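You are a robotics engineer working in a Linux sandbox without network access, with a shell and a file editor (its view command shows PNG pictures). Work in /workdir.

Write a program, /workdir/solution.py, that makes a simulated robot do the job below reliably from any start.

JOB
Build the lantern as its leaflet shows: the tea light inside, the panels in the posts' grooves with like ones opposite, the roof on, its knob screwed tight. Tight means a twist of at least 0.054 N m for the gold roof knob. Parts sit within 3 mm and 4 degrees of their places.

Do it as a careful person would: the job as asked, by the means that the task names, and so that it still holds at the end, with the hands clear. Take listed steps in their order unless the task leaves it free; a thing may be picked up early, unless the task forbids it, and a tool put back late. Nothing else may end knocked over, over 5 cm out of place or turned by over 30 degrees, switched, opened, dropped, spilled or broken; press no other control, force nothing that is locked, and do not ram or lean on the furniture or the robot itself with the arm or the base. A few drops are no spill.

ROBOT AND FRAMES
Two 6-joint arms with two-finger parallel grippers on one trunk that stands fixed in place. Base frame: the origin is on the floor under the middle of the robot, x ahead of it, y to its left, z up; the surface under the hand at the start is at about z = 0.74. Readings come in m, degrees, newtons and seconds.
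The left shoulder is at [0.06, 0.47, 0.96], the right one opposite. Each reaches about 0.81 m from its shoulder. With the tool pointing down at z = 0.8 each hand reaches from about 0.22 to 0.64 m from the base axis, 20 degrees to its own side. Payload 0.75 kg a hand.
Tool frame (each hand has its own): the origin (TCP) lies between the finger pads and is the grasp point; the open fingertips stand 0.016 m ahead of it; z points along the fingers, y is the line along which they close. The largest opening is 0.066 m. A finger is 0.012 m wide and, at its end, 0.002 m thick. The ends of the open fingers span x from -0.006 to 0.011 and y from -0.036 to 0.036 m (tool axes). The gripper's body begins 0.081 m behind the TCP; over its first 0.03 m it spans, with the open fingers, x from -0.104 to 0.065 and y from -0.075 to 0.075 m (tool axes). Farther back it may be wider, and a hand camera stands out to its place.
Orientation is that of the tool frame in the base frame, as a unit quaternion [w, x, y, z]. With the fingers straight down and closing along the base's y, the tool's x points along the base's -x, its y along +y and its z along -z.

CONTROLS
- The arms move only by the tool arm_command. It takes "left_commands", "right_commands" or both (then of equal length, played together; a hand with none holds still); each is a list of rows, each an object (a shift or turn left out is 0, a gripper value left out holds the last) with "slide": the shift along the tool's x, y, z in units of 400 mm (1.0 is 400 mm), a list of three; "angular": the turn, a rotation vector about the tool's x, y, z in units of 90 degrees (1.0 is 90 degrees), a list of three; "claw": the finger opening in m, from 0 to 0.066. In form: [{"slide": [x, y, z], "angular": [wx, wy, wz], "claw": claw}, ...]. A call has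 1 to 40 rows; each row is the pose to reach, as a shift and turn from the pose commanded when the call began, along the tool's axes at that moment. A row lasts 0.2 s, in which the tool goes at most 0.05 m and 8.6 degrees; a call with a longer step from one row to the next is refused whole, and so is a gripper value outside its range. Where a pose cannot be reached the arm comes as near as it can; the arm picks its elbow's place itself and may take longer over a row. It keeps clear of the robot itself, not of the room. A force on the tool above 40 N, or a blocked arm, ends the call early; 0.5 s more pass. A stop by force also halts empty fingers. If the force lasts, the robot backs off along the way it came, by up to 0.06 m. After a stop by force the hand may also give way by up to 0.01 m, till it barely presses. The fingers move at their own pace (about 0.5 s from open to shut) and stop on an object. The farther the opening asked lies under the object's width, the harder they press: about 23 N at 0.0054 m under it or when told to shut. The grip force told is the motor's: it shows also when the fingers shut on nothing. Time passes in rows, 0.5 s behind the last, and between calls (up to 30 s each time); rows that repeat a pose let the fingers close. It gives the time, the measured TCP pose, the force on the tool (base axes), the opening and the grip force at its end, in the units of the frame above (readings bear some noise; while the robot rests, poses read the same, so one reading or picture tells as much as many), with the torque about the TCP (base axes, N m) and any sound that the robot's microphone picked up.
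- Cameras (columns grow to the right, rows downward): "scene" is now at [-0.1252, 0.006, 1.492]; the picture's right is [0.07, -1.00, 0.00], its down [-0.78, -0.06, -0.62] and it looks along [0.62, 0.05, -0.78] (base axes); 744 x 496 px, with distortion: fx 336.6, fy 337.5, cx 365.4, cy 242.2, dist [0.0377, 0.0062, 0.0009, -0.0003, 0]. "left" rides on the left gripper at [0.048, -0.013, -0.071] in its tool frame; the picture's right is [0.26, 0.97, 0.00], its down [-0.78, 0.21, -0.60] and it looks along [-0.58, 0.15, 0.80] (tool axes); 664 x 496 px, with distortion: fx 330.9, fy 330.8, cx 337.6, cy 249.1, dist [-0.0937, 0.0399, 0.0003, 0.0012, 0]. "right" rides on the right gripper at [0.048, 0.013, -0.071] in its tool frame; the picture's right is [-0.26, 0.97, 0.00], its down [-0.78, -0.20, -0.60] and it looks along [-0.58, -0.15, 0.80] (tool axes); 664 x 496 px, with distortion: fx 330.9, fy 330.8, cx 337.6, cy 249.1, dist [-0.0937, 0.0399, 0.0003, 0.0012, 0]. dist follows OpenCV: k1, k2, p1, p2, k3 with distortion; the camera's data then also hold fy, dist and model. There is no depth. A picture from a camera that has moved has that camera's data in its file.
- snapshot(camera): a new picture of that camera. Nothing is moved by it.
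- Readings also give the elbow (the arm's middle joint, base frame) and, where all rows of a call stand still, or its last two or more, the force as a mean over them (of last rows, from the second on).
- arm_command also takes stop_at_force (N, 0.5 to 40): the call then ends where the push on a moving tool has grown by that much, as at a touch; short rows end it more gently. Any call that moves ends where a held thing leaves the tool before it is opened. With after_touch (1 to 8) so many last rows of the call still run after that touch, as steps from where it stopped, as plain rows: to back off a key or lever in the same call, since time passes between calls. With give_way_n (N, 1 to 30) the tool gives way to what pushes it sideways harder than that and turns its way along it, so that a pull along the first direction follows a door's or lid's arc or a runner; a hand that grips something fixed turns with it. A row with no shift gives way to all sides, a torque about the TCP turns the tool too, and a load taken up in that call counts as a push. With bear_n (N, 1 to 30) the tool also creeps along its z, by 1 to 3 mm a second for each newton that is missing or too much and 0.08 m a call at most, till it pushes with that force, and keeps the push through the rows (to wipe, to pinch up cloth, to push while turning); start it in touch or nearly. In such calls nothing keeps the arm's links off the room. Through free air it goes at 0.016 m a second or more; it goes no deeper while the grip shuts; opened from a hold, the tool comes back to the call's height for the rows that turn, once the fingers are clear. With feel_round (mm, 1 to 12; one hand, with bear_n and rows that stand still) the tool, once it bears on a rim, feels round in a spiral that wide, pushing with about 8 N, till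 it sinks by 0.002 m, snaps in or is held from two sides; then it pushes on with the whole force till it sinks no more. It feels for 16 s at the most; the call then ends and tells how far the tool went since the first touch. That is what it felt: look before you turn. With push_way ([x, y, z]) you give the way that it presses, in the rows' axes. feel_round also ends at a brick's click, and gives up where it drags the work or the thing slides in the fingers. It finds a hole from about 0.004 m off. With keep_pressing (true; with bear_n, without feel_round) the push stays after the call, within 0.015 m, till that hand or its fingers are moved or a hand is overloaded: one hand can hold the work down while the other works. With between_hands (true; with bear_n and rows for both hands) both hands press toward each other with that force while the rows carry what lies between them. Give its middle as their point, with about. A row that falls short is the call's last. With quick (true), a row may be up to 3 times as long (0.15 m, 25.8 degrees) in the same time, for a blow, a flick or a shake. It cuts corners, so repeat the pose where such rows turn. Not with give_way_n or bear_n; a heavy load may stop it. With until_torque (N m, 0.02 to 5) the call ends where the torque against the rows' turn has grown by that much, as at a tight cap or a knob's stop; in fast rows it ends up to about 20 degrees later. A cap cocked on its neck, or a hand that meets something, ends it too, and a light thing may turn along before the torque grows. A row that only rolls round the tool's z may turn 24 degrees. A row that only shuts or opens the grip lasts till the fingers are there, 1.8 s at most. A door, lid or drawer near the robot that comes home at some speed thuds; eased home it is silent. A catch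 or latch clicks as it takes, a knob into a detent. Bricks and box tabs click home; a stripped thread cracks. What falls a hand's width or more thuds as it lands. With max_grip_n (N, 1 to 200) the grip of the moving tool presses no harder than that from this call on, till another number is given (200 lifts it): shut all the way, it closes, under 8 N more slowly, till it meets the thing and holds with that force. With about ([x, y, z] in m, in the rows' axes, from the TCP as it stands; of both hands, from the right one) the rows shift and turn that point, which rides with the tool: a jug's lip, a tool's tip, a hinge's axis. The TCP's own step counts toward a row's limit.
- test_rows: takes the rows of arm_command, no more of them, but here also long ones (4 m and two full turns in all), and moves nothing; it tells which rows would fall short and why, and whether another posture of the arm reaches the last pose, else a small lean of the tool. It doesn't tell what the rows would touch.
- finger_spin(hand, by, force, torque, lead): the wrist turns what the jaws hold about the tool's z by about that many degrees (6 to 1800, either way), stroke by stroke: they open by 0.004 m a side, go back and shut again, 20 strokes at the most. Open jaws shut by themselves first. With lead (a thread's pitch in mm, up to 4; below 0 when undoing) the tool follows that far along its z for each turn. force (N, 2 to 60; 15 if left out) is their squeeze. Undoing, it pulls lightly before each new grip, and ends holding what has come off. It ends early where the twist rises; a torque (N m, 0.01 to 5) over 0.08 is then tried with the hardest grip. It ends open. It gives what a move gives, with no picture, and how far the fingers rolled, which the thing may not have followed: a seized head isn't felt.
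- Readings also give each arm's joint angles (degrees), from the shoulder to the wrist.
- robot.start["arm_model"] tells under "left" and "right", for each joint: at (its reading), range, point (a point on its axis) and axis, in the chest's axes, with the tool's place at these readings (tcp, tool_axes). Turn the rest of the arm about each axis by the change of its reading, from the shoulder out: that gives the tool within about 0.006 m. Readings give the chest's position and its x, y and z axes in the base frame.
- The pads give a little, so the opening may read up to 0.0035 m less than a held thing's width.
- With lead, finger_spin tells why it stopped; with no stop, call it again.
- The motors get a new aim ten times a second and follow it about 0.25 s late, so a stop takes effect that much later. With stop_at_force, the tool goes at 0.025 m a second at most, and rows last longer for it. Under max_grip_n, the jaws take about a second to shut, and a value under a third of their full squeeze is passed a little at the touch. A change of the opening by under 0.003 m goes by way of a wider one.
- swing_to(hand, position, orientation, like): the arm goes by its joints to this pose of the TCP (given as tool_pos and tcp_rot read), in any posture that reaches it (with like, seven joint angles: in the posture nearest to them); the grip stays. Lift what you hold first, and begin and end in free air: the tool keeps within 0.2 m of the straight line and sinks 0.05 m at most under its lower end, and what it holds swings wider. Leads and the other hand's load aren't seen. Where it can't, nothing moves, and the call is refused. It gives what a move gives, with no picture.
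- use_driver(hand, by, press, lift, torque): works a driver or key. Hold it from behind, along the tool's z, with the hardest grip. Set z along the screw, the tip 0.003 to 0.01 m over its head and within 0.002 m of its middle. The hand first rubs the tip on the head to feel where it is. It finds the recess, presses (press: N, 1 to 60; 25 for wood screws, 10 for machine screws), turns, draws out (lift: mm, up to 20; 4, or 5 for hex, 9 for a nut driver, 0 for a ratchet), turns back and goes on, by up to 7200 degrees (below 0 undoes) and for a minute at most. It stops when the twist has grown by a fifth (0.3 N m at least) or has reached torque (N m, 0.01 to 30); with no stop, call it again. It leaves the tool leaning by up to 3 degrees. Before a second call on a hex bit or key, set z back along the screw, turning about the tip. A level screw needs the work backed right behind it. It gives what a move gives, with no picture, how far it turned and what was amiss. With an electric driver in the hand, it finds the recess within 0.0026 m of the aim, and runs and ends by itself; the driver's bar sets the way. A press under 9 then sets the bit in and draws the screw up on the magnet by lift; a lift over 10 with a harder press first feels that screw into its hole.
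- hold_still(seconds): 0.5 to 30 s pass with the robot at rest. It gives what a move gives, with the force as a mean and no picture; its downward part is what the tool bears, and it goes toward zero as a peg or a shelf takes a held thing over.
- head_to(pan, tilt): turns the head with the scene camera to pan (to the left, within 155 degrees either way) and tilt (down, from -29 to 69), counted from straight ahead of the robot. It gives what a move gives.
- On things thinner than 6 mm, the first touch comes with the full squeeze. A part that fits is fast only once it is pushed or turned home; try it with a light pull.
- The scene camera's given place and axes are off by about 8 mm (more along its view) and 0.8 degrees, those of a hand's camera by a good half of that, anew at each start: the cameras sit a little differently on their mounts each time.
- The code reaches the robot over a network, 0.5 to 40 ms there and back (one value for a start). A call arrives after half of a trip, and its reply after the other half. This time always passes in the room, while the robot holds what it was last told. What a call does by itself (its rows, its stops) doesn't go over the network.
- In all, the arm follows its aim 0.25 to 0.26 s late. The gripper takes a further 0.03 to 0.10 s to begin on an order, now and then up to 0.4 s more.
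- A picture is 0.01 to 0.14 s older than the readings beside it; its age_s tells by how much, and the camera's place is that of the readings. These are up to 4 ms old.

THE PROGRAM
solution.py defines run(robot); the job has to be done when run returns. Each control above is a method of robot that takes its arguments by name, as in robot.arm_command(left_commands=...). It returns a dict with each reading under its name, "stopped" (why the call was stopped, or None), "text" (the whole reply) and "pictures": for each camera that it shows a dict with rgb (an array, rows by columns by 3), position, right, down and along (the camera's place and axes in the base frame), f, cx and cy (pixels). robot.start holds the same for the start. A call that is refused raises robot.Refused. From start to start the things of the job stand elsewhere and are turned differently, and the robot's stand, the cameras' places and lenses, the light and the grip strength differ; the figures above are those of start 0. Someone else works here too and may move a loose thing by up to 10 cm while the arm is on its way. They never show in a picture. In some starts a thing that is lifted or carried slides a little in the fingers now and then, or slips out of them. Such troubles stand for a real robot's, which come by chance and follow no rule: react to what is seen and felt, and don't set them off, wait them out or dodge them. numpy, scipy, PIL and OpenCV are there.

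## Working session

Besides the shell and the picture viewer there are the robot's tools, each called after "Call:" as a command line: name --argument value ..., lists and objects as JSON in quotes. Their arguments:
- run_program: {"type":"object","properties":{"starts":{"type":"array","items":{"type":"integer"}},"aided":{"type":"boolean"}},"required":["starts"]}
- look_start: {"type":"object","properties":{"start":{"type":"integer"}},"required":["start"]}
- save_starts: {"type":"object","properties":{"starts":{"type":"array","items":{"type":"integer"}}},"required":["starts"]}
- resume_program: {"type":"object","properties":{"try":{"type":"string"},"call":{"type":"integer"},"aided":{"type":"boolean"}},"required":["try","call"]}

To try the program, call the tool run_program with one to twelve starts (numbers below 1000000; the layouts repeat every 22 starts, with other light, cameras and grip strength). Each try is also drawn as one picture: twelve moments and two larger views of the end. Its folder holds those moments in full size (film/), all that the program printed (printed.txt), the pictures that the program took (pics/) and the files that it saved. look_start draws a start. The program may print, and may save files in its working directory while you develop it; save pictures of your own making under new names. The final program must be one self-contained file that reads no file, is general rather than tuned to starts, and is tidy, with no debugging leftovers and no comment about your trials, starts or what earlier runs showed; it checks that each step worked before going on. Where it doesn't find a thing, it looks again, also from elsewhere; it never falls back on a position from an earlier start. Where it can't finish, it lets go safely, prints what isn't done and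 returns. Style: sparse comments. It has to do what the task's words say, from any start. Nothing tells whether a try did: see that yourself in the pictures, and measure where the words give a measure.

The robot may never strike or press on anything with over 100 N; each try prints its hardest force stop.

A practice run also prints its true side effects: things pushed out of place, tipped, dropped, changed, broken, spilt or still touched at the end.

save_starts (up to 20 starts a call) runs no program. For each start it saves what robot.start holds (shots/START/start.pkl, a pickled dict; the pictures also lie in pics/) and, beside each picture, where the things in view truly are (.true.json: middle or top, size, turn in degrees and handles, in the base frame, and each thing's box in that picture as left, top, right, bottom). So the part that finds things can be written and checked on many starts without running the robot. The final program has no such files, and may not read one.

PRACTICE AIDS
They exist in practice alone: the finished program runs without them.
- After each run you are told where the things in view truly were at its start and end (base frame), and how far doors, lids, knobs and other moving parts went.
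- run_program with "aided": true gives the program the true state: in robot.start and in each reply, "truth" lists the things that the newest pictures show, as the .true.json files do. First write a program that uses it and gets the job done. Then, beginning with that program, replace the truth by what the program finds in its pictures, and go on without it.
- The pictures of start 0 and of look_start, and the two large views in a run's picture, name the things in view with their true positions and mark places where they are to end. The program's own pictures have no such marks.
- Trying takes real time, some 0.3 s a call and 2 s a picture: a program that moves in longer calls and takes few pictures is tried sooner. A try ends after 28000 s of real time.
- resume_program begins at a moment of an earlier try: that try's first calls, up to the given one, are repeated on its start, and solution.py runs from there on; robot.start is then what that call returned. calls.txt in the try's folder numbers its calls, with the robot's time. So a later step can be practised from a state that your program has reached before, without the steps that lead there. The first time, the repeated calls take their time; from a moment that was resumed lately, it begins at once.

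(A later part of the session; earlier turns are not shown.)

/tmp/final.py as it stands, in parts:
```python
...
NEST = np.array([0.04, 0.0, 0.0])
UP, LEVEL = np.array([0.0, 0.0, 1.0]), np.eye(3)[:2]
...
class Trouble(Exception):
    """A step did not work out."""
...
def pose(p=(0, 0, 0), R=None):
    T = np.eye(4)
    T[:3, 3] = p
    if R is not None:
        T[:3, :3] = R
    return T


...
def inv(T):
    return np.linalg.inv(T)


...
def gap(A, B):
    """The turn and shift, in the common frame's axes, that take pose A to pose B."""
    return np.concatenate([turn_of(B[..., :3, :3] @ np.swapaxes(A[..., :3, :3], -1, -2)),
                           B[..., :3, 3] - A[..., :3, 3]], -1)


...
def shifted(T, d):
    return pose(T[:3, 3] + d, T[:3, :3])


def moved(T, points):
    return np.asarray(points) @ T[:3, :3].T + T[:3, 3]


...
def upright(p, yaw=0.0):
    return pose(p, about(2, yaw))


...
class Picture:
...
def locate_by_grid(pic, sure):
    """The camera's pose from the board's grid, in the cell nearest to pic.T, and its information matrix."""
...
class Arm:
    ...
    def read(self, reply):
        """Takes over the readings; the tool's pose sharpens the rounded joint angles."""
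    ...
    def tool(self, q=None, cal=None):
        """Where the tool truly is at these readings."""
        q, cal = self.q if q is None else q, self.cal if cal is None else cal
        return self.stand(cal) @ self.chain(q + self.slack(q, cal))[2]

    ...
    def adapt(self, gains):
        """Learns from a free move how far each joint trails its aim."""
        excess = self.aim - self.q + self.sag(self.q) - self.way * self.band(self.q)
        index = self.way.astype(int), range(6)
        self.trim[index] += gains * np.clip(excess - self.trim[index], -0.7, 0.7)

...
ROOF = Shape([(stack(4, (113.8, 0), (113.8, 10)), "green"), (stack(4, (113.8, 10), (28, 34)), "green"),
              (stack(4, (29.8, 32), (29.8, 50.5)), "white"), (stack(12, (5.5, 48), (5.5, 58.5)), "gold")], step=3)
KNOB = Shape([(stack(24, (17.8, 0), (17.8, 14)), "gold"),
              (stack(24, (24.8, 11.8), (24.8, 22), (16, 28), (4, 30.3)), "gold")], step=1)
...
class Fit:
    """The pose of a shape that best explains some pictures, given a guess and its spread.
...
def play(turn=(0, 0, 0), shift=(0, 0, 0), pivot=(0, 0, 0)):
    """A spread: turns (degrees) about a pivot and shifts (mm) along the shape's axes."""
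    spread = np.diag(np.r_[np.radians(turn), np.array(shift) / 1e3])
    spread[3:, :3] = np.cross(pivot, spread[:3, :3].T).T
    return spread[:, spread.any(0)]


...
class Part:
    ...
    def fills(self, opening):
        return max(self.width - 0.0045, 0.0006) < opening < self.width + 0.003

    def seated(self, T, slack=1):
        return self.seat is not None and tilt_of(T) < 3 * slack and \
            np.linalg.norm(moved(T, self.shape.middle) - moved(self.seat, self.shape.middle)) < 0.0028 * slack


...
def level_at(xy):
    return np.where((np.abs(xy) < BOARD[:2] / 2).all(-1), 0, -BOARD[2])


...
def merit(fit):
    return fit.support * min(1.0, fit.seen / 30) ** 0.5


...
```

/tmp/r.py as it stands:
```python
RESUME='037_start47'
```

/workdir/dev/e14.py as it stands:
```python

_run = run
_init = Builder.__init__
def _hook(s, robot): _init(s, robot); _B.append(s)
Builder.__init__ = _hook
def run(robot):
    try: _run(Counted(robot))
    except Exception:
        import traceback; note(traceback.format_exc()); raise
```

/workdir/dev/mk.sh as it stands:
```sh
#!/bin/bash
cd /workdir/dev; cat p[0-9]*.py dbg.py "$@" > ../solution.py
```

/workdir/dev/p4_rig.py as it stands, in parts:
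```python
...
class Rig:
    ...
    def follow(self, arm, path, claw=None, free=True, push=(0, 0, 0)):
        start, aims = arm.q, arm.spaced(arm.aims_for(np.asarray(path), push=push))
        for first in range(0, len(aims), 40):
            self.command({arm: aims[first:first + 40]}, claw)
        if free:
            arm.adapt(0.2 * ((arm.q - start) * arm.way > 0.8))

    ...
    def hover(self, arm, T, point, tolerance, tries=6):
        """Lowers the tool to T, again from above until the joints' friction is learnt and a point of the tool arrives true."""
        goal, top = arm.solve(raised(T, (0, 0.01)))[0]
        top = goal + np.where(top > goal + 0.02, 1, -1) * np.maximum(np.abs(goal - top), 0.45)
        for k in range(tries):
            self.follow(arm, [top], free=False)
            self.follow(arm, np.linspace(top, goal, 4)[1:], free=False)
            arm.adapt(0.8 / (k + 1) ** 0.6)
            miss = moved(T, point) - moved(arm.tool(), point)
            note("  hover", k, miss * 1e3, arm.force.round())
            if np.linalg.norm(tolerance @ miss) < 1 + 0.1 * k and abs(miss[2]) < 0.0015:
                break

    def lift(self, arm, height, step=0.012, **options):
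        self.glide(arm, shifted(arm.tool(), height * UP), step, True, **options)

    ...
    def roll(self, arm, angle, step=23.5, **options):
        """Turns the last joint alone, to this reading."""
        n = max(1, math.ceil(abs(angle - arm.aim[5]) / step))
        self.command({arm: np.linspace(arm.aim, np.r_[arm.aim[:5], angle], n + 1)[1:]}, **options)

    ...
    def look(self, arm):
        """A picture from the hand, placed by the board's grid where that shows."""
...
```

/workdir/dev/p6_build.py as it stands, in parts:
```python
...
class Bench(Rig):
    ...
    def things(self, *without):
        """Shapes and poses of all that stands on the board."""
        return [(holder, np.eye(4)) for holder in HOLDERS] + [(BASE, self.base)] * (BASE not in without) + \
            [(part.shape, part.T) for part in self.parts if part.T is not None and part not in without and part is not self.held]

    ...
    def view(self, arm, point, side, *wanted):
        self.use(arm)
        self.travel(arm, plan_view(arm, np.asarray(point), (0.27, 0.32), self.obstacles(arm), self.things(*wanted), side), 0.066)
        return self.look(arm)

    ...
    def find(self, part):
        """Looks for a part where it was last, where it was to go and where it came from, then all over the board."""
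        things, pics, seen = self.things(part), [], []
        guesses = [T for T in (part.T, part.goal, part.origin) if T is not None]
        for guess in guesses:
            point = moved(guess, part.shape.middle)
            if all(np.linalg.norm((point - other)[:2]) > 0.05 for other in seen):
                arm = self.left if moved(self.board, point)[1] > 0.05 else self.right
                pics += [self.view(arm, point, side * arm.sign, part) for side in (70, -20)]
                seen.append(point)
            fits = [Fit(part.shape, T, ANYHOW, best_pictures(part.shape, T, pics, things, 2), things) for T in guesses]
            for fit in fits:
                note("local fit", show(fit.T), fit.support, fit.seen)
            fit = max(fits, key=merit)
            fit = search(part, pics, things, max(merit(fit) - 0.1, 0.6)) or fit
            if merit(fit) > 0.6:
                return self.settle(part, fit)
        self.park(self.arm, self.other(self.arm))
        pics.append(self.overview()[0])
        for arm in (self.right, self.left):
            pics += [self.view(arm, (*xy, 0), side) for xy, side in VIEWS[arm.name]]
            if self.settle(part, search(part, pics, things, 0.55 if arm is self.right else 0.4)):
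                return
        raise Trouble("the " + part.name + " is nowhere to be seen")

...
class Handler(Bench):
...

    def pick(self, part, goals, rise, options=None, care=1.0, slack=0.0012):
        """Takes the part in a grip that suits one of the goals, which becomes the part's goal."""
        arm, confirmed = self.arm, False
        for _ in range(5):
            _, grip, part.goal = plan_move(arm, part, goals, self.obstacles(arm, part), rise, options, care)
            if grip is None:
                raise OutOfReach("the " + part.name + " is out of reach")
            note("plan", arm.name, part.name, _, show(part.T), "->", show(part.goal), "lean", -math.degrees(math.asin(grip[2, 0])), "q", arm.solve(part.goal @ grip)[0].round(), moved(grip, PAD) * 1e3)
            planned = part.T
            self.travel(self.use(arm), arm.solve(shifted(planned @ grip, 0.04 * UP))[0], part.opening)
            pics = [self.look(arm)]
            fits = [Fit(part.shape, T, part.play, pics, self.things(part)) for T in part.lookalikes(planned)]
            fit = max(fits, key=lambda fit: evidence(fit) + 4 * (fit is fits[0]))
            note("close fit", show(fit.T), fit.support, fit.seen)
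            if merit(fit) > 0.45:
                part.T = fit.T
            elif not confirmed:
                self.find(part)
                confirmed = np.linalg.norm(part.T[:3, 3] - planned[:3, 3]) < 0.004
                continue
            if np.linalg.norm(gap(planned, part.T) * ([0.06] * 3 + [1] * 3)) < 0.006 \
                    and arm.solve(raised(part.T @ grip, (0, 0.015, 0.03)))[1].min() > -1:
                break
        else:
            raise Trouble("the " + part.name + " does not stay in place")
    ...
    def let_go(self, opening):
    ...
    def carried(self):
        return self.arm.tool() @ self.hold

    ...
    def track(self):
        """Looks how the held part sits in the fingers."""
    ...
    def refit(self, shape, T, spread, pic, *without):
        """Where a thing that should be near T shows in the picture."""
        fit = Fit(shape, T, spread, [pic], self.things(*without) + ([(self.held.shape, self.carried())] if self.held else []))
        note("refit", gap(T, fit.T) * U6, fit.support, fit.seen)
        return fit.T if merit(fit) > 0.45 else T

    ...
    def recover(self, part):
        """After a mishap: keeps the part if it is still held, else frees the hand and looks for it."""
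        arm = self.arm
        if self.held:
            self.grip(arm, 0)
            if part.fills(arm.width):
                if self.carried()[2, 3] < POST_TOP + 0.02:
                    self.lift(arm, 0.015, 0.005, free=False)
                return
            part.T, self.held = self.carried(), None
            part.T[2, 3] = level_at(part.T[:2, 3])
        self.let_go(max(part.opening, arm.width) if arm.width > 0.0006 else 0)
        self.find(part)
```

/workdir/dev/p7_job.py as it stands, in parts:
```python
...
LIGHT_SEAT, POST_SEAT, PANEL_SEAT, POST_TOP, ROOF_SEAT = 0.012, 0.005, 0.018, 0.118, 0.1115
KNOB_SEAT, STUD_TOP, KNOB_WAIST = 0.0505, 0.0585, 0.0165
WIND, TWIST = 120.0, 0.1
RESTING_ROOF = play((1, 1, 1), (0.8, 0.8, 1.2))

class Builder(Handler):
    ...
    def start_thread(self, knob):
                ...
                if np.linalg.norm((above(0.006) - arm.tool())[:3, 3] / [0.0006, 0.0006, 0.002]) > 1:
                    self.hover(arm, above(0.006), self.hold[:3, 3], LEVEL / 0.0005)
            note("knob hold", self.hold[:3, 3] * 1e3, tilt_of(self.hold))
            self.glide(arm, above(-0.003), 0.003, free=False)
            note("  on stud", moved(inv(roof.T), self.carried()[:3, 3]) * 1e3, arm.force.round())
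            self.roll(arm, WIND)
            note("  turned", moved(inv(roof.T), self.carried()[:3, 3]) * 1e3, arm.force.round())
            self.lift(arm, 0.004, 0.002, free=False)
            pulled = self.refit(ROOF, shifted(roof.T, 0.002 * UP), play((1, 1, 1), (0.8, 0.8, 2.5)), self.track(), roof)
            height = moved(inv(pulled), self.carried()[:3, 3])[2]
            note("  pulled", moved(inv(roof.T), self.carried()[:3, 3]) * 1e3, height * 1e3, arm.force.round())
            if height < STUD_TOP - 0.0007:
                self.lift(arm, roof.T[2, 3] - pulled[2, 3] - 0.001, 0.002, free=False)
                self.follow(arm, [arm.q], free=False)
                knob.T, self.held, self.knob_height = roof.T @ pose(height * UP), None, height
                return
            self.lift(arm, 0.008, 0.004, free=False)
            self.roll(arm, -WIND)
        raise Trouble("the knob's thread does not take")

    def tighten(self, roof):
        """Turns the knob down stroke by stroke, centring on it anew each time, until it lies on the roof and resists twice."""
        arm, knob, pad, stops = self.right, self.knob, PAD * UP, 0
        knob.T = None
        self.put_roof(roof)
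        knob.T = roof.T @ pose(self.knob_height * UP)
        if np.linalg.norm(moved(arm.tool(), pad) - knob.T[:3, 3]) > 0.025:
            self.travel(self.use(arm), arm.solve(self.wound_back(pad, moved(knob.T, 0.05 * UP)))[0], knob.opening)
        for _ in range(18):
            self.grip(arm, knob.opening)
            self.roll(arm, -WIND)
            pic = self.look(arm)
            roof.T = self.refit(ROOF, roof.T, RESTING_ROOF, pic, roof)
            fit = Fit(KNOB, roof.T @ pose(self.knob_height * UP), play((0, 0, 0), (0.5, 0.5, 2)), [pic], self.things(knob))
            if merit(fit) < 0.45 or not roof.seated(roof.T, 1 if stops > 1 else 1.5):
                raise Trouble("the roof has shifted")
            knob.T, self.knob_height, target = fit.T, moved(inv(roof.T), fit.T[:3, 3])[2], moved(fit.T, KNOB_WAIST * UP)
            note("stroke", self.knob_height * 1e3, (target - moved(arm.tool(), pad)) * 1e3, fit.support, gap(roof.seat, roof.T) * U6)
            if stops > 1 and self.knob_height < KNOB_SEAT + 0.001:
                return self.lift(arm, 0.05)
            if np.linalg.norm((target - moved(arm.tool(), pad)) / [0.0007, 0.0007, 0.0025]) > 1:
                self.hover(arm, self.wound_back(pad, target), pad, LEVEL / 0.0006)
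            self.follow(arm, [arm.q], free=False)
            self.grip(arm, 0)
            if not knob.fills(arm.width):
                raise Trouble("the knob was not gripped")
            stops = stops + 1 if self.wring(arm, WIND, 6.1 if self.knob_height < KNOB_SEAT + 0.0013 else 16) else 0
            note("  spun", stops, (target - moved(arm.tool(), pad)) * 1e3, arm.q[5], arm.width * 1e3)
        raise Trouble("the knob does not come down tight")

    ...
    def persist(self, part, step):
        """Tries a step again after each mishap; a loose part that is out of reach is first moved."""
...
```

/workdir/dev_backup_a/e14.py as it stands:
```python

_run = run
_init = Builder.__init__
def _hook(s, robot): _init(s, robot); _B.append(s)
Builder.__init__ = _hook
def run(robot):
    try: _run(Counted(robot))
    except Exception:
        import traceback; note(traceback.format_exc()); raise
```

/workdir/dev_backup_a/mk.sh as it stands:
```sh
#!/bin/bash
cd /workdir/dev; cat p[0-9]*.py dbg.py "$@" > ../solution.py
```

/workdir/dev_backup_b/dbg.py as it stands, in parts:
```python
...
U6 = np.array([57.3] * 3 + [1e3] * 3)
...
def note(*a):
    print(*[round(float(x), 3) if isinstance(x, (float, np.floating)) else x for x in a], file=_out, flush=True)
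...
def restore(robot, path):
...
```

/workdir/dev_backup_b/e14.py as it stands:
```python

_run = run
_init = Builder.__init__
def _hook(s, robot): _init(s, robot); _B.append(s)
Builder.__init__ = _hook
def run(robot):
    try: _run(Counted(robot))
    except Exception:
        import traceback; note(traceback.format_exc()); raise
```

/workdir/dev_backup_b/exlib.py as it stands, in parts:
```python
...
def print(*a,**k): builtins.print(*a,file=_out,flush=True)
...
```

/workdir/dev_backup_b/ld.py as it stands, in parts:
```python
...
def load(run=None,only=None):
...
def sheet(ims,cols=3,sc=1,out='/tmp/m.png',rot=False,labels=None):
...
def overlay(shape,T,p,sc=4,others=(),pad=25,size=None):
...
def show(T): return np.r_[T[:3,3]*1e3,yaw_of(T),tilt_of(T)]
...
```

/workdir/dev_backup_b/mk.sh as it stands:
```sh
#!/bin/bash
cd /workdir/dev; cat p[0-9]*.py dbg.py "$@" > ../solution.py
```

```bash
cd /workdir/dev; sed -n 120,218p p3_plan.py; grep -h "^plan right tea light" ../runs/04[0-36]*/out.txt | awk '{print $NF, $(NF-1)}' | sort | uniq -c; grep -h "^plan right tea light" ../runs/04[0-36]*/out.txt | grep -o "lean [-0-9.]*" | sort | uniq -c
```

```text
            break
        total = costs[index] + extra(*index)
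        if total < least:
            best, least = index, total
    return best, least


def tightness(room, wanted=0.008):
    return np.inf if room < 0.0012 else 3 * max(1 - room / wanted, 0) ** 2


def plan_move(arm, part, goals, obstacles, rise, options=None, care=1.0):
    """The cost, grip and goal with which this arm best takes the part up and lowers it from rise above a goal."""
    options = part.grips if options is None else options
    pick, pick_room = arm.solve(raised(part.T @ options, (0, 0.012, 0.03, 0.05)))
    put, put_room = arm.solve(raised(np.array(goals)[None] @ options[:, None], np.linspace(0, rise, 4)))
    lean = -np.degrees(np.arcsin((np.array(goals)[None] @ options[:, None])[..., 2, 0]))
    off_centre = np.linalg.norm(moved(np.eye(4), options[:, :3, :3] @ PAD + options[:, :3, 3])[:, :2], axis=1)
    picking = 0.3 * strain(pick, pick_room)[:, 0] + (np.maximum(48 - pick[:, 0, 2], 0) / 10) ** 2 + 15 * off_centre
    costs = care * strain(put, put_room).mean(-1) + picking[:, None] + ((lean - part.lean) / np.where(lean * part.lean > 0, 35, 20)) ** 2
    costs[(put_room.min(-1) < 0) | (pick_room[:, :3].min(-1) < 0)[:, None]] = np.inf
    pick_costs = {}

    def collisions(i, k):
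        if i not in pick_costs:
            pick_costs[i] = tightness(min(clearance(arm, pick[i], part.opening, obstacles).min(),
                                          clearance(arm, pick[i, 1:], part.opening, [(part.shape, part.T)]).min() + 0.004))
        if pick_costs[i] == np.inf:
            return np.inf
        return pick_costs[i] + tightness(clearance(arm, put[i, k], part.width + 0.01, obstacles).min(), 0.005)

    index, cost = cheapest(costs, collisions, 12000)
    return (cost, None, None) if index is None else (cost, options[index[0]], goals[index[1]])


def between(arm, a, b, step=0.015):
    """Joint readings from a (left out) to b, no farther apart than the step."""
    ends = arm.chain(np.array([a, b]))[2]
    length = max(np.linalg.norm(ends[0, :3, 3] - ends[1, :3, 3]), np.abs(b - a).max() * 0.0035)
    n = max(1, math.ceil(length / step))
    return a + np.outer(np.arange(1, n + 1) / n, b - a)


def plan_path(arm, goal, opening, obstacles, load=None):
    """Joint readings that lead up from where the arm is, across and down to the goal, clear of the obstacles."""
    heights = np.arange(17) * 0.0125
    up, down = (arm.solve(raised(arm.tool(q), heights))[0] for q in (arm.q, goal))
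    for column, q in ((up, arm.q), (down, goal)):
        column[:, 5] = np.clip(q[5] + wrap(column[:, 5] - q[5]), *LIMITS[5])
        column[:, 4] = np.maximum(column[:, 4], 8)
    up_room, down_room = (clearance(arm, column, opening, obstacles, load) for column in (up, down))

    def usable(room):
        return [k for k in (0, 2, 4, 7, 10, 13, 16) if room[:k + 1].min() > min(room[0], 0.004) - 0.003]

    best = (-np.inf, None)
    for i, k, hump in sorted(itertools.product(usable(up_room), usable(down_room), (0, 8, 18, 30)),
                             key=lambda c: c[0] + c[1] + 0.8 * c[2]):
        ends = min(up_room[i], down_room[k])
        if ends <= best[0]:
            continue
        across = between(arm, up[i], down[k])
        across[:, 1] -= hump * np.abs(np.sin(np.pi * np.arange(1, len(across) + 1) / len(across))) ** 0.6
        room = min(ends, clearance(arm, across, opening, obstacles, load).min())
        if room > best[0]:
            best = room, np.vstack([up[1:i + 1][::-2][::-1], across[::-2][::-1], down[:k][::2][::-1]])
        if room > 0.018:
            break
    if best[0] < 0.004:
        raise Trouble("no free way for the arm")
    return best[1]


def plan_view(arm, point, distances, obstacles, screens, side=None):
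    """Joint readings from which the hand's camera sees this point, if wanted along a given compass direction."""
    mount = arm.mount()
    sight = mount[:3, :3] @ unit(np.array([0, -0.25, 1]))
    axes = np.array([hand_axes(yaw, lean) for yaw in range(0, 360, 20) for lean in range(-40, 41, 10)])
    T = np.tile(np.eye(4), (len(distances), len(axes), 1, 1))
    T[..., :3, :3] = axes
    eyes = point - np.array(distances)[:, None, None] * (axes @ sight)
    T[..., :3, 3] = eyes - axes @ mount[:3, 3]
    q, room = arm.solve(T)
    way = axes @ sight
    wanted = -UP if side is None else unit(np.r_[about(2, side)[:2, 0], -1.6])
    costs = 6 * (1 - way @ wanted) + 0.15 * strain(q, room) + np.abs(q - arm.q).max(-1) / 250 + 0.3 * np.arange(len(distances))[:, None]
    costs[room < 2] = np.inf
    probes = point + box((0.024, 0.024, 0.012))

    def hindrance(i, k):
        hidden = np.zeros(len(probes), bool)
        for shape, at in screens:
            hidden |= shape.hides(at, probes, eyes[i, k])
        return 4 * hidden.mean() + tightness(clearance(arm, q[i, k], arm.width, obstacles)[0] - 0.015, 0.02)

    index, _ = cheapest(costs, hindrance)
    if index is None:
        raise Trouble("no place to look from")
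    return q[index]
     35 16.5] 0.
     22 lean 10.0
      2 lean 15.0
      1 lean 20.0
     10 lean 5.0
```

```bash
cd /workdir/dev; cat > t213.py <<'E'
exec(open('ld.py').read().split("if __name__")[0])
import json
P=load('046_start213',[80,81,82])
def tidy(run,n,ref):
    f=f'/workdir/runs/{run}/pics/{n:03d}_right'
    d=json.load(open(f+'.json')); d['rgb']=cv2.imread(f+'.png')[...,::-1]
    p=Picture(d); p.T=ref.T@inv(ref.told)@p.told
    r=locate_by_grid(p,True) or locate_by_grid(p,False); print(n,'grid',r is not None, 'cam',(r[0] if r else p.T)[:3,3]*1e3,'guess',p.T[:3,3]*1e3,'ref',ref.T[:3,3]*1e3)
    if r: p.T=r[0]
    return p
ims=[]
for n,k in ((487,81),(495,82)):
    p=tidy('045_start213',n,P[k])
    for z in (0.1115,0.1135,0.116,0.119):
        f=Fit(ROOF,pose(NEST+np.array([0,0,z])),play((1, 1, 1), (0.8, 0.8, 2.5)),[p]); print(' roof',z,show(f.T),f.support,f.score)
    f=Fit(ROOF,pose(NEST+np.array([0,0,0.116])),play((2,2,6), (3,3,3)),[p]); print(' roof wide',show(f.T),f.support,f.score)
    ims.append(overlay(ROOF,f.T,p,size=700))
    f=Fit(KNOB,pose(NEST+np.array([0,0,0.174])),play((1,1,0), (2,2,3)),[p]); print(' knob',show(f.T),f.support,f.score)
sheet(ims,2)
E
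python3 t213.py; grep -n -B3 "pic 8[012]$" ../runs/046_start213/out.txt | cut -c1-120
```

```text
487 grid True cam [ 73.07 -34.17 267.4 ] guess [ 73.54 -35.53 267.61] ref [ 70.88 -32.69 267.78]
 roof 0.1115 [ 40.15   0.5  111.18   0.59   0.13] 0.6478263213127495 168.66563843534107
 roof 0.1135 [ 40.15   0.49 111.19   0.59   0.1 ] 0.6463352066805648 168.27044733000014
 roof 0.116 [ 40.16   0.5  111.19   0.6    0.12] 0.6483672846060731 168.84658215515458
 roof 0.119 [ 40.15   0.5  111.19   0.59   0.12] 0.6482982642137877 168.8293626981318
 roof wide [ 40.15   0.5  111.19   0.6    0.13] 0.6477284336527421 168.6803105378521
 knob [ 40.05   0.02 173.36   0.     0.15] 0.700847116063708 73.56817692768573
495 grid True cam [ 54.73  44.43 265.05] guess [ 55.13  43.06 265.96] ref [ 52.81  42.78 265.95]
 roof 0.1115 [ 39.91  -0.79 109.57  -0.41   1.  ] 0.36436972750681623 81.8775798985317
 roof 0.1135 [ 42.38  -1.24 115.1   -0.51   0.01] 0.6950479436930331 152.89391461576963
 roof 0.116 [ 42.38  -1.25 115.13  -0.52   0.02] 0.6989546651053679 153.75175473260458
 roof 0.119 [ 42.38  -1.24 115.13  -0.52   0.02] 0.7000916436599497 154.00275130794543
 roof wide [ 42.39  -1.25 115.13  -0.53   0.03] 0.694464269035747 152.76303195928517
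 knob [ 42.31  -1.37 171.53   0.     0.28] 0.6099047038273906 57.191588023843636
523-  pic 79
524-held fit 3.5 [-0.34  0.18 -0.15  0.86  0.23 -1.  ] 0.761 102.387
525-look right miss True
526:  pic 80
--
532-  hover 2 [-1.32 -0.1  -0.19] [1. 0. 2.]
533-  hover 3 [-0.06 -0.43  0.12] [ 1. -1.  2.]
534-look right miss True
535:  pic 81
--
544-  on stud [ 1.07 -0.24 57.3 ] [ 3.  2. 13.]
545-  turned [ 1.31  0.01 56.68] [-0.  0.  8.]
546-look right miss True
547:  pic 82
```

View /tmp/m.png

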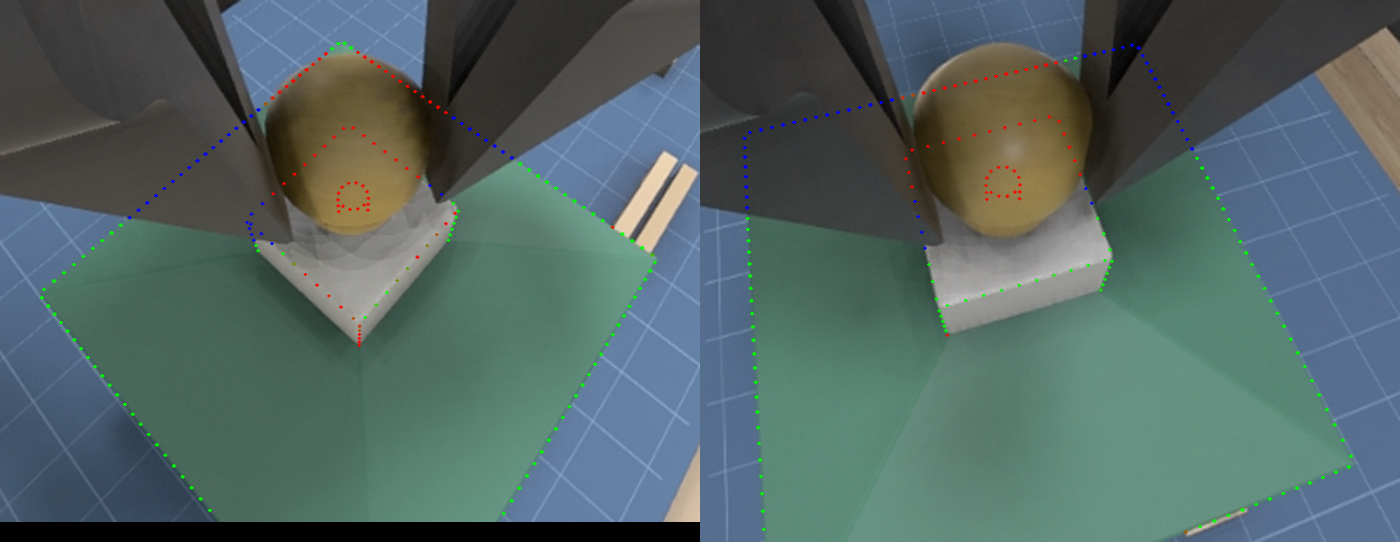

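```bash
cd /workdir; rm -rf dev_backup_c; cp -r dev dev_backup_c; cd dev; python3 - <<'E'
def sub(f,a,b):
    s=open(f).read(); assert s.count(a)==1,(f,a,s.count(a)); open(f,'w').write(s.replace(a,b))
sub('p7_job.py','''KNOB_SEAT, STUD_TOP, KNOB_WAIST = 0.0505, 0.0585, 0.0165''','''KNOB_SEAT, KNOB_STARTED, STUD_TOP, KNOB_WAIST = 0.0505, 0.0562, 0.0585, 0.0165''')
sub('p7_job.py','''RESTING_ROOF = play((1, 1, 1), (0.8, 0.8, 1.2))''','''RESTING_ROOF, JOSTLED_ROOF = play((1, 1, 1), (0.8, 0.8, 1.2)), play((1, 1, 1.5), (1.2, 1.2, 1.5))''')
sub('p7_job.py','''            pulled = self.refit(ROOF, shifted(roof.T, 0.002 * UP), play((1, 1, 1), (0.8, 0.8, 2.5)), self.track(), roof)
''','''            pulled = self.pulled_roof()
''')
sub('p7_job.py','''            self.lift(arm, 0.008, 0.004, free=False)
            self.roll(arm, -WIND)
        raise Trouble("the knob's thread does not take")
''','''            # turned back on the stud and past the start, the knob is sure to come off without the roof
            self.lift(arm, -0.003, 0.002, free=False)
            self.roll(arm, -WIND - 45)
            self.lift(arm, 0.01, 0.004, free=False)
            self.roll(arm, -WIND)
        raise Trouble("the knob's thread does not take")

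    def pulled_roof(self):
        """Where the roof shows after a pull on the knob: hanging from it, or left on the posts."""
        pic, knob, roof = self.track(), self.carried(), self.roof
        hanging = pose(knob[:3, 3] - KNOB_STARTED * UP, roof.T[:3, :3])
        fit = max((Fit(ROOF, T, JOSTLED_ROOF, [pic], self.things(roof) + [(KNOB, knob)]) for T in (hanging, roof.T)), key=evidence)
        note("pulled fit", gap(hanging, fit.T) * U6, fit.support, fit.seen)
        return fit.T if merit(fit) > 0.45 else hanging
''')
sub('p7_job.py','''            pic = self.look(arm)
            roof.T = self.refit(ROOF, roof.T, RESTING_ROOF, pic, roof)
            fit = Fit(KNOB, roof.T @ pose(self.knob_height * UP), play((0, 0, 0), (0.5, 0.5, 2)), [pic], self.things(knob))
            if merit(fit) < 0.45 or not roof.seated(roof.T, 1 if stops > 1 else 1.5):
''','''            pics = [self.look(arm)]
            below = Fit(ROOF, roof.T, JOSTLED_ROOF, pics, self.things(roof))
            note("below", gap(roof.T, below.T) * U6, below.support, below.seen)
            roof.T = below.T
            fit = Fit(KNOB, roof.T @ pose(self.knob_height * UP), play((0, 0, 0), (0.5, 0.5, 2)), pics, self.things(knob))
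            if min(merit(fit), merit(below)) < 0.45 or not roof.seated(roof.T, 1 if stops > 1 else 1.5):
''')
sub('p6_build.py','''        for guess in guesses:
            point = moved(guess, part.shape.middle)
            if all(np.linalg.norm((point - other)[:2]) > 0.05 for other in seen):
                arm = self.left if moved(self.board, point)[1] > 0.05 else self.right
                pics += [self.view(arm, point, side * arm.sign, part) for side in (70, -20)]
                seen.append(point)
            fits''','''        if part is self.roof and part.seat is not None:
            guesses += [upright(np.r_[part.seat[:2, 3], POST_TOP], yaw) for yaw in range(0, 90, 10)]
        for point in (moved(T, part.shape.middle) for T in guesses):
            if any(np.linalg.norm((point - other)[:2]) < 0.05 for other in seen):
                continue
            arm = self.left if moved(self.board, point)[1] > 0.05 else self.right
            pics += [self.view(arm, point, side * arm.sign, part) for side in (70, -20)]
            seen.append(point)
            fits''')
sub('p6_build.py','''    def pick(self, part, goals, rise, options=None, care=1.0, slack=0.0012):''','''    def follow(self, *way, **options):
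        super().follow(*way, **options)
        if self.held and not self.held.fills(self.arm.width):
            raise Trouble("the " + self.lose().name + " has slipped")

    def lose(self):
        """Gives the held part up as having fallen straight down."""
        part = self.held
        part.T, self.held = self.carried(), None
        part.T[2, 3] = level_at(part.T[:2, 3])
        return part

    def pick(self, part, goals, rise, options=None, care=1.0, slack=0.0012):''')
sub('p6_build.py','''            part.T, self.held = self.carried(), None
            part.T[2, 3] = level_at(part.T[:2, 3])
        self.let_go(max''','''            self.lose()
        self.let_go(max''')
sub('p4_rig.py','''            arm.adapt(0.8 / (k + 1) ** 0.6)
            miss = moved(T, point) - moved(arm.tool(), point)
''','''            miss = moved(T, point) - moved(arm.tool(), point)
            if arm.force[2] > 12 and miss[2] < -0.0015:
                raise Trouble("something is in the hand's way")
            arm.adapt(0.8 / (k + 1) ** 0.6)
''')
E
grep -n "POST_TOP" p*.py | head; grep -n "BASE_TOP" p*.py | head -3; cat e16.py; grep -n "RESTING_ROOF" p7_job.py
```

```text
p6_build.py:126:            guesses += [upright(np.r_[part.seat[:2, 3], POST_TOP], yaw) for yaw in range(0, 90, 10)]
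p6_build.py:465:                if self.carried()[2, 3] < POST_TOP + 0.02:
p7_job.py:5:LIGHT_SEAT, POST_SEAT, PANEL_SEAT, POST_TOP, ROOF_SEAT = 0.012, 0.005, 0.018, 0.118, 0.1115
p7_job.py:60:        self.fit_part(panel, [T for goal in self.vacant(goals) for T in panel.turns(goal)], POST_TOP - PANEL_SEAT,
p7_job.py:64:        self.fit_part(roof, roof.turns(pose(UP * ROOF_SEAT)), POST_TOP - ROOF_SEAT, play((2, 2, 2), (2, 2, 3)))
p1_core.py:15:BASE_SIDE, BASE_TOP = 0.116, 0.018
p1_core.py:260:    green = pic.on_level(green, BASE_TOP)[:, :2]
p7_job.py:51:        self.fit_part(light, light.turns(pose(UP * LIGHT_SEAT)), BASE_TOP - LIGHT_SEAT, play((4, 4, 0), (1.5, 1.5, 2)))

PLAN = {'112': [('enters', 'tea light', 0), ('enters', 'post', 1), ('sinks', 'panel', 0), ('enters', 'panel', 2), ('enters', 'roof', 0)],
        '145': [('pick', 'tea light', 0), ('pick', 'post', 1), ('pick', 'panel', 1), ('pick', 'knob', 0)],
        '147': [('enters', 'post', 0), ('enters', 'post', 3), ('enters', 'panel', 1), ('enters', 'panel', 3), ('stud', 'knob', 0)]}
_plan = PLAN.get(os.getcwd().split('start')[-1].strip('/'), [])
def _drop(s, where):
    part = s.held
    if part is None: return
    key = (where, part.name, sum(p.done for p in s.parts if p.name == part.name))
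    if key in _plan:
        _plan.remove(key); note('DROP', key)
        s.grip(s.arm, part.width + 0.008); s.grip(s.arm, 0)
        raise Trouble('test drop')
def _before(name, where):
    f = getattr(Builder, name)
    def g(s, *a, **k): _drop(s, where); return f(s, *a, **k)
    setattr(Builder, name, g)
def _after(name, where):
    f = getattr(Builder, name)
    def g(s, *a, **k):
        r = f(s, *a, **k); _drop(s, where); return r
    setattr(Builder, name, g)
_before('enters', 'enters'); _before('sinks', 'sinks'); _after('pick', 'pick'); _before('roll', 'stud')
8:RESTING_ROOF, JOSTLED_ROOF = play((1, 1, 1), (0.8, 0.8, 1.2)), play((1, 1, 1.5), (1.2, 1.2, 1.5))
89:                roof.T = self.refit(ROOF, roof.T, RESTING_ROOF, self.track(), roof)
```

```bash
cd /workdir/dev; sed -i 's/below = Fit(ROOF, roof.T, JOSTLED_ROOF, pics/below = Fit(ROOF, roof.T, RESTING_ROOF, pics/' p7_job.py; ls e*.py; grep -l restore e*.py | tail -2 | xargs tail -n 20; grep "=== state roof" ../runs/046_start21[23]/out.txt; ls ../runs/046_start213/state*
```

```text
e1.py
e10.py
e11.py
e12.py
e13.py
e14.py
e15.py
e16.py
e2.py
e3.py
e4.py
e5.py
e6.py
e7.py
e8.py
e9.py
ev.py
ex.py
exlib.py
==> e13.py <==


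def run(robot):
    b = restore(robot, '/workdir/runs/%s/state_%s.pkl' % RESUME); a = b.right
    a.read(robot.start); note('lag', a.aim - a.q + a.sag(a.q))
    for T in (pose((0.082, 0, 0.215), hand_axes(90, 20)), pose((0.0, 0, 0.215), hand_axes(90, 10)), pose((0.082, 0.04, 0.10), hand_axes(0, 10))):
        b.travel(a, a.solve(shifted(T, 0.016 * UP))[0], 0.002); note('q0', a.q)
        for step in (0.004, 0.002):
            def aims(zs):
                q = a.solve(raised(T, zs))[0]; way = np.sign(q[-1] - q[0])
                return (q - a.sag(q) + way * (a.band(q) + a.trim[way.astype(int), range(6)]))
            for end in (0, 0, 0, 0, -0.002, -0.002, -0.004, -0.004):
                b.command({a: aims(np.linspace(0, 0.014, 4))})
                b.command({a: aims(np.arange(0.012, end - step / 2 - 1e-6, -step).clip(end))})
                note(step, end, gap(shifted(T, end * UP), a.tool()) * U6, a.force)
        a.way = np.zeros(6); a.aim = a.aim

==> e15.py <==

def run(robot):
    b = restore(robot, '/workdir/runs/%s/state_roof10.pkl' % RESUME)
    try: b.screw_on()
    except Exception:
        import traceback; note(traceback.format_exc()); raise
../runs/046_start212/out.txt:=== state roof10 call 447 t 597.9
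../runs/046_start213/out.txt:=== state roof10 call 386 t 533.0
../runs/046_start213/state_back.pkl
../runs/046_start213/state_in.pkl
../runs/046_start213/state_knob11.pkl
../runs/046_start213/state_light1.pkl
../runs/046_start213/state_panel6.pkl
../runs/046_start213/state_panel7.pkl
../runs/046_start213/state_panel8.pkl
../runs/046_start213/state_panel9.pkl
../runs/046_start213/state_post2.pkl
../runs/046_start213/state_post3.pkl
../runs/046_start213/state_post4.pkl
../runs/046_start213/state_post5.pkl
../runs/046_start213/state_roof10.pkl
../runs/046_start213/state_survey.pkl
```

```bash
cd /workdir/dev; cat > e17.py <<'E'

_pr = Builder.pulled_roof; _cnt = [0]
def _fake(s):
    T = _pr(s); _cnt[0] += 1
    if _cnt[0] == 1:
        note('FAKE negative'); return s.roof.T
    if _cnt[0] == 2 and ASKEW:
        note('FAKE askew'); a = s.right
        s.lift(a, 0.009, 0.004, free=False); s.roll(a, WIND - ASKEW); s.lift(a, -0.003, 0.002, free=False)
        return shifted(s.carried(), -KNOB_STARTED * UP) @ pose((0, 0, 0)) if 0 else pose(s.carried()[:3, 3] - KNOB_STARTED * UP, s.roof.T[:3, :3]) if 0 else _low(s)
    return T
def _low(s):
    s.hold = s.hold @ pose((0, 0, -0.0))
    T = pose(s.carried()[:3, 3] - KNOB_STARTED * UP, s.roof.T[:3, :3])
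    s._true = s.roof.T; s.roof.T = shifted(s.roof.T, 0.0065 * UP)
    return T
Builder.pulled_roof = _fake
def run(robot):
    b = restore(robot, '/workdir/runs/%s/state_roof10.pkl' % RESUME)
    try:
        b.persist(b.knob, b.start_thread)
        if ASKEW: b.roof.T = b._true
        b.roof.done = False
        b.persist(b.roof, b.tighten)
        note('DONE')
    except Exception:
        import traceback; note(traceback.format_exc()); raise
E
echo "RESUME='046_start213'; ASKEW=33" > /tmp/r.py; ./mk.sh /tmp/r.py e17.py
```

```text
(no output)
```

Call:
resume_program --try "046_start213" --call 386 --aided true

```text
start 213: the program ran to its end; ended at 775 s after 194 calls; force stops 0; side effects: none; picture: runs/047_start213/film.png
truly, at the start (base frame, m): battery tea light middle [0.568, 0.275, 0.771], turned -128.0 degrees; grooved corner post middle [0.36, -0.125, 0.809], turned 0.0 degrees; grooved corner post middle [0.36, -0.175, 0.809], turned 0.0 degrees; grooved corner post middle [0.36, -0.225, 0.809], turned 90.0 degrees; grooved corner post middle [0.36, -0.275, 0.809], turned -90.0 degrees; white snowflake panel middle [0.549, 0.17, 0.8], turned -90.0 degrees; red star panel middle [0.509, -0.25, 0.8], turned -90.0 degrees; white snowflake panel middle [0.549, -0.13, 0.8], turned -90.0 degrees; red star panel middle [0.509, 0.29, 0.8], turned -90.0 degrees; lantern roof middle [0.321, 0.354, 0.78], turned -176.0 degrees; gold roof knob middle [0.418, -0.242, 0.767], turned -53.0 degrees; blue project board middle [0.45, 0.02, 0.754], turned -90.0 degrees; lantern base middle [0.49, 0.02, 0.761], turned -90.0 degrees; lantern leaflet middle [0.737, 0.017, 0.873], turned -90.0 degrees
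truly, at the end (base frame, m): battery tea light middle [0.424, -0.251, 0.783], turned 81.0 degrees; grooved corner post middle [0.381, -0.292, 0.813], turned 179.0 degrees; grooved corner post middle [0.382, -0.208, 0.813], turned 89.0 degrees; grooved corner post middle [0.466, -0.209, 0.813], turned -1.0 degrees; white snowflake panel middle [0.466, -0.251, 0.818], turned -91.0 degrees; white snowflake panel middle [0.382, -0.25, 0.818], turned -91.0 degrees; red star panel middle [0.425, -0.209, 0.818], turned 179.0 degrees; lantern roof middle [0.424, -0.251, 0.892], turned -180.0 degrees; gold roof knob middle [0.424, -0.251, 0.93], turned -178.0 degrees; lantern base middle [0.424, -0.251, 0.761], turned -91.0 degrees; blue project board middle [0.384, -0.251, 0.754], turned -90.0 degrees; red mailer right front ear middle [0.325, 0.595, 0.741], turned to -0.0 degrees (shut 90.0, open 0.0); red mailer right wall top middle [0.41, 0.554, 0.741], turned to 0.0 degrees (shut 90.0, open 0.0); red mailer right outer wall middle [0.41, 0.587, 0.741], turned to -0.0 degrees (shut 90.0, open 0.0); red mailer right inner wall middle [0.41, 0.522, 0.741], turned to 0.0 degrees (shut 90.0, open 0.0); red mailer front wall middle [0.324, 0.71, 0.741], turned to 0.0 degrees (shut 90.0, open 0.0)
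truly, parts that move: red mailer right front ear turns from 90 (shut) to 0 (open) degrees: -0 at the start, -0 to -0 on the way, -0 at the end; red mailer right wall top turns from 90 (shut) to 0 (open) degrees: 0 at the start, 0 to 0 on the way, 0 at the end; red mailer right outer wall turns from 90 (shut) to 0 (open) degrees: -0 at the start, -0 to -0 on the way, -0 at the end; red mailer right inner wall turns from 90 (shut) to 0 (open) degrees: 0 at the start, 0 to 0 on the way, 0 at the end; red mailer front wall turns from 90 (shut) to 0 (open) degrees: 0 at the start, 0 to 0 on the way, 0 at the end; red mailer right back ear turns from 90 (shut) to 0 (open) degrees: 0 at the start, 0 to 0 on the way, 0 at the end
Trying again: the roof has shifted
```

```bash
cd /workdir/runs; grep -v -E "^look|^  pic|hover" 047_start213/out.txt | cut -c1-170 | sed -n 5,75p
```

```text
held fit 3.5 [-0.7   0.05 -0.14  0.55  0.26 -1.14] 0.743 102.474
    TRUE knob(-3 1 z196 y-176 t1) 
held fit 3.5 [ 0.09 -0.4  -0.17 -0.17  0.04 -0.66] 0.733 102.167
refit [ 0.02  0.05  0.13  0.16 -0.16 -2.23] 0.921 199.775
    TRUE knob(-1 0 z173 y-176 t1) 
held fit 3.5 [-0.03 -0.03 -0.32  0.14  0.35  1.08] 0.721 102.284
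refit [-0.09 -0.07 -0.   -0.07 -0.16  1.55] 0.869 204.969
knob hold [-0.11  0.65 24.48] 179.263
  on stud [ 1.45  1.35 56.95] [ 1.  1. 12.]
  turned [ 2.87  1.07 56.03] [ 3.  2. 13.]
    TRUE post(42 -42 z5 y-90 t0) panel(42 1 z18 y-90 t0) panel(-42 1 z18 y-89 t0) roof(1 1 z113 y-180 t0) knob(1 0 z170 y-56 t0) 
held fit 3.5 [ 0.54  0.06 -0.13 -0.06 -0.57 -0.25] 0.653 102.236
pulled fit [ 0.14  0.38 -0.15 -0.39  0.12 -0.18] 0.944 161.829
FAKE negative
  pulled [ 2.03  0.41 59.08] 59.083 [ 0.  0. -5.]
    TRUE post(42 43 z5 y0 t0) panel(43 1 z18 y-90 t0) panel(-42 1 z18 y-90 t0) roof(1 0 z111 y-180 t0) knob(2 0 z180 y-176 t0) 
held fit 3.5 [-0.29  0.31 -0.56  0.77  1.19  0.95] 0.713 102.843
refit [ 0.29  0.09 -1.54  1.15 -1.15 -0.16] 0.869 187.692
    TRUE knob(1 1 z176 y-177 t1) 
held fit 3.5 [-0.11  0.12 -0.17 -0.66 -0.79 -0.93] 0.731 102.672
refit [-0.12 -0.1   1.5   0.82  1.51  0.32] 0.888 195.685
knob hold [-0.07  0.49 24.25] 179.489
  on stud [ 1.58  0.74 56.78] [1. 2. 8.]
  turned [ 2.    0.41 55.95] [ 0.  1. 10.]
    TRUE post(-41 -42 z5 y-179 t0) panel(1 -41 z18 y-180 t0) roof(2 1 z115 y-180 t0) knob(3 0 z171 y-56 t0) 
held fit 3.5 [ 0.43 -0.28 -0.01  0.04 -0.5  -0.24] 0.632 97.415
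pulled fit [ 0.14  0.26  0.41 -0.24  0.3  -0.2 ] 0.96 160.881
FAKE askew
  pulled [ 2.43 -0.24 59.49] 56.2 [-0. -0.  2.]
    TRUE post(-42 -42 z5 y-179 t0) panel(1 43 z18 y-180 t0) roof(3 0 z118 y-149 t0) knob(3 0 z174 y-25 t0) 
below [ 0.74 -0.36  0.71 -0.46 -0.19 -0.93] 0.069 238.121
TROUBLE the roof has shifted
local fit [ 42.77  -0.34 116.97  28.87   2.41] 0.491 663.096
local fit [ 39.84   2.76 110.87   7.15   0.95] 0.1 675.064
local fit [-86.81 177.27   6.08  -0.01   2.97] 0.029 249.336
local fit [ 38.08   0.81 114.29  11.78   4.89] 0.112 696.692
local fit [ 44.11  -0.29 117.87  31.     0.18] 0.819 701.432
local fit [ 44.09  -0.19 117.87  31.01   0.17] 0.813 711.128
local fit [ 44.07  -0.19 117.87  31.01   0.17] 0.817 711.194
local fit [ 44.09  -0.2  117.86  31.01   0.16] 0.817 718.185
local fit [ 44.1   -0.24 117.86  31.01   0.14] 0.818 720.249
local fit [ 44.02   0.17 117.99  31.33   0.44] 0.707 744.164
local fit [ 40.66   0.58 117.48  57.13   2.46] 0.073 708.235
local fit [ 39.73  -0.22 119.35  87.94   0.85] 0.057 708.037
   place roof [113.  54.] 0.378
   place roof [299. 180.] 0.256
   place roof [ 95. -90.] 0.241
   place roof [-28.  87.] 0.18
     fit [105.57  43.58   0.    -0.05   0.  ] 0.117 362.215
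     fit [108.29  43.46  -4.14  -0.46   5.67] 0.129 356.633
     fit [100.04  66.46   0.    31.05   0.  ] 0.168 327.944
     fit [94.44 66.13 -1.33 35.74 17.32] 0.265 359.237
     fit [99.5  39.93  0.   31.16  0.  ] 0.195 305.487
     fit [93.5  66.02 -0.26 35.68 17.04] 0.269 354.028
     fit [321.53 178.44 -12.     4.42   0.  ] 0.092 284.82
     fit [311.14 196.93 -12.    13.77   0.  ] 0.139 251.146
     fit [310.97 178.09 -12.    63.15   0.  ] 0.039 301.25
     fit [102.97 -91.63   0.    -2.91   0.  ] 0.056 359.683
     fit [ 83.18 -65.41   0.    31.42   0.  ] 0.146 272.374
     fit [ 65.95 -76.49   0.    31.98   0.  ] 0.103 314.104
     fit [-31.47  57.91   0.    30.17   0.  ] 0.098 318.095
     fit [-18.81  65.31   0.    30.97   0.  ] 0.12 331.603
     fit [ 8.84 82.47  0.   31.4   0.  ] 0.333 319.493
found roof [ 44.11  -0.29 117.87  31.     0.18] 0.819
plan right roof 1.841 [ 44.11  -0.29 117.87  31.     0.18] -> [ 40.4   -0.16 111.5   -0.1    0.  ] lean 15.0 q [ 35.  10. 106. -11.  52.  38.] [ 0.  0. 42.]
close fit [ 44.33  -0.55 117.37  31.5    0.23] 0.692 228.5
width 29.1 [ 0.25 -0.01 -0.22  0.06  0.55  0.17]
    TRUE panel(0 43 z18 y-180 t0) roof(3 0 z146 y-149 t0) knob(4 0 z202 y-25 t0) 
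held fit 3.5 [ 0.2   0.36  0.01  0.18  0.1  -0.15] 0.771 146.0
    TRUE roof(-1 0 z144 y-180 t0) knob(-1 0 z201 y-57 t0) 
held fit 3.5 [ 0.05 -0.18 -0.09  0.1   0.12  1.17] 0.751 146.0
```

```bash
cd /workdir/dev; ./mk.sh e14.py; df -h /workdir | tail -1
```

```text
/dev/vda        252G  9.3G   72G  12% /
```

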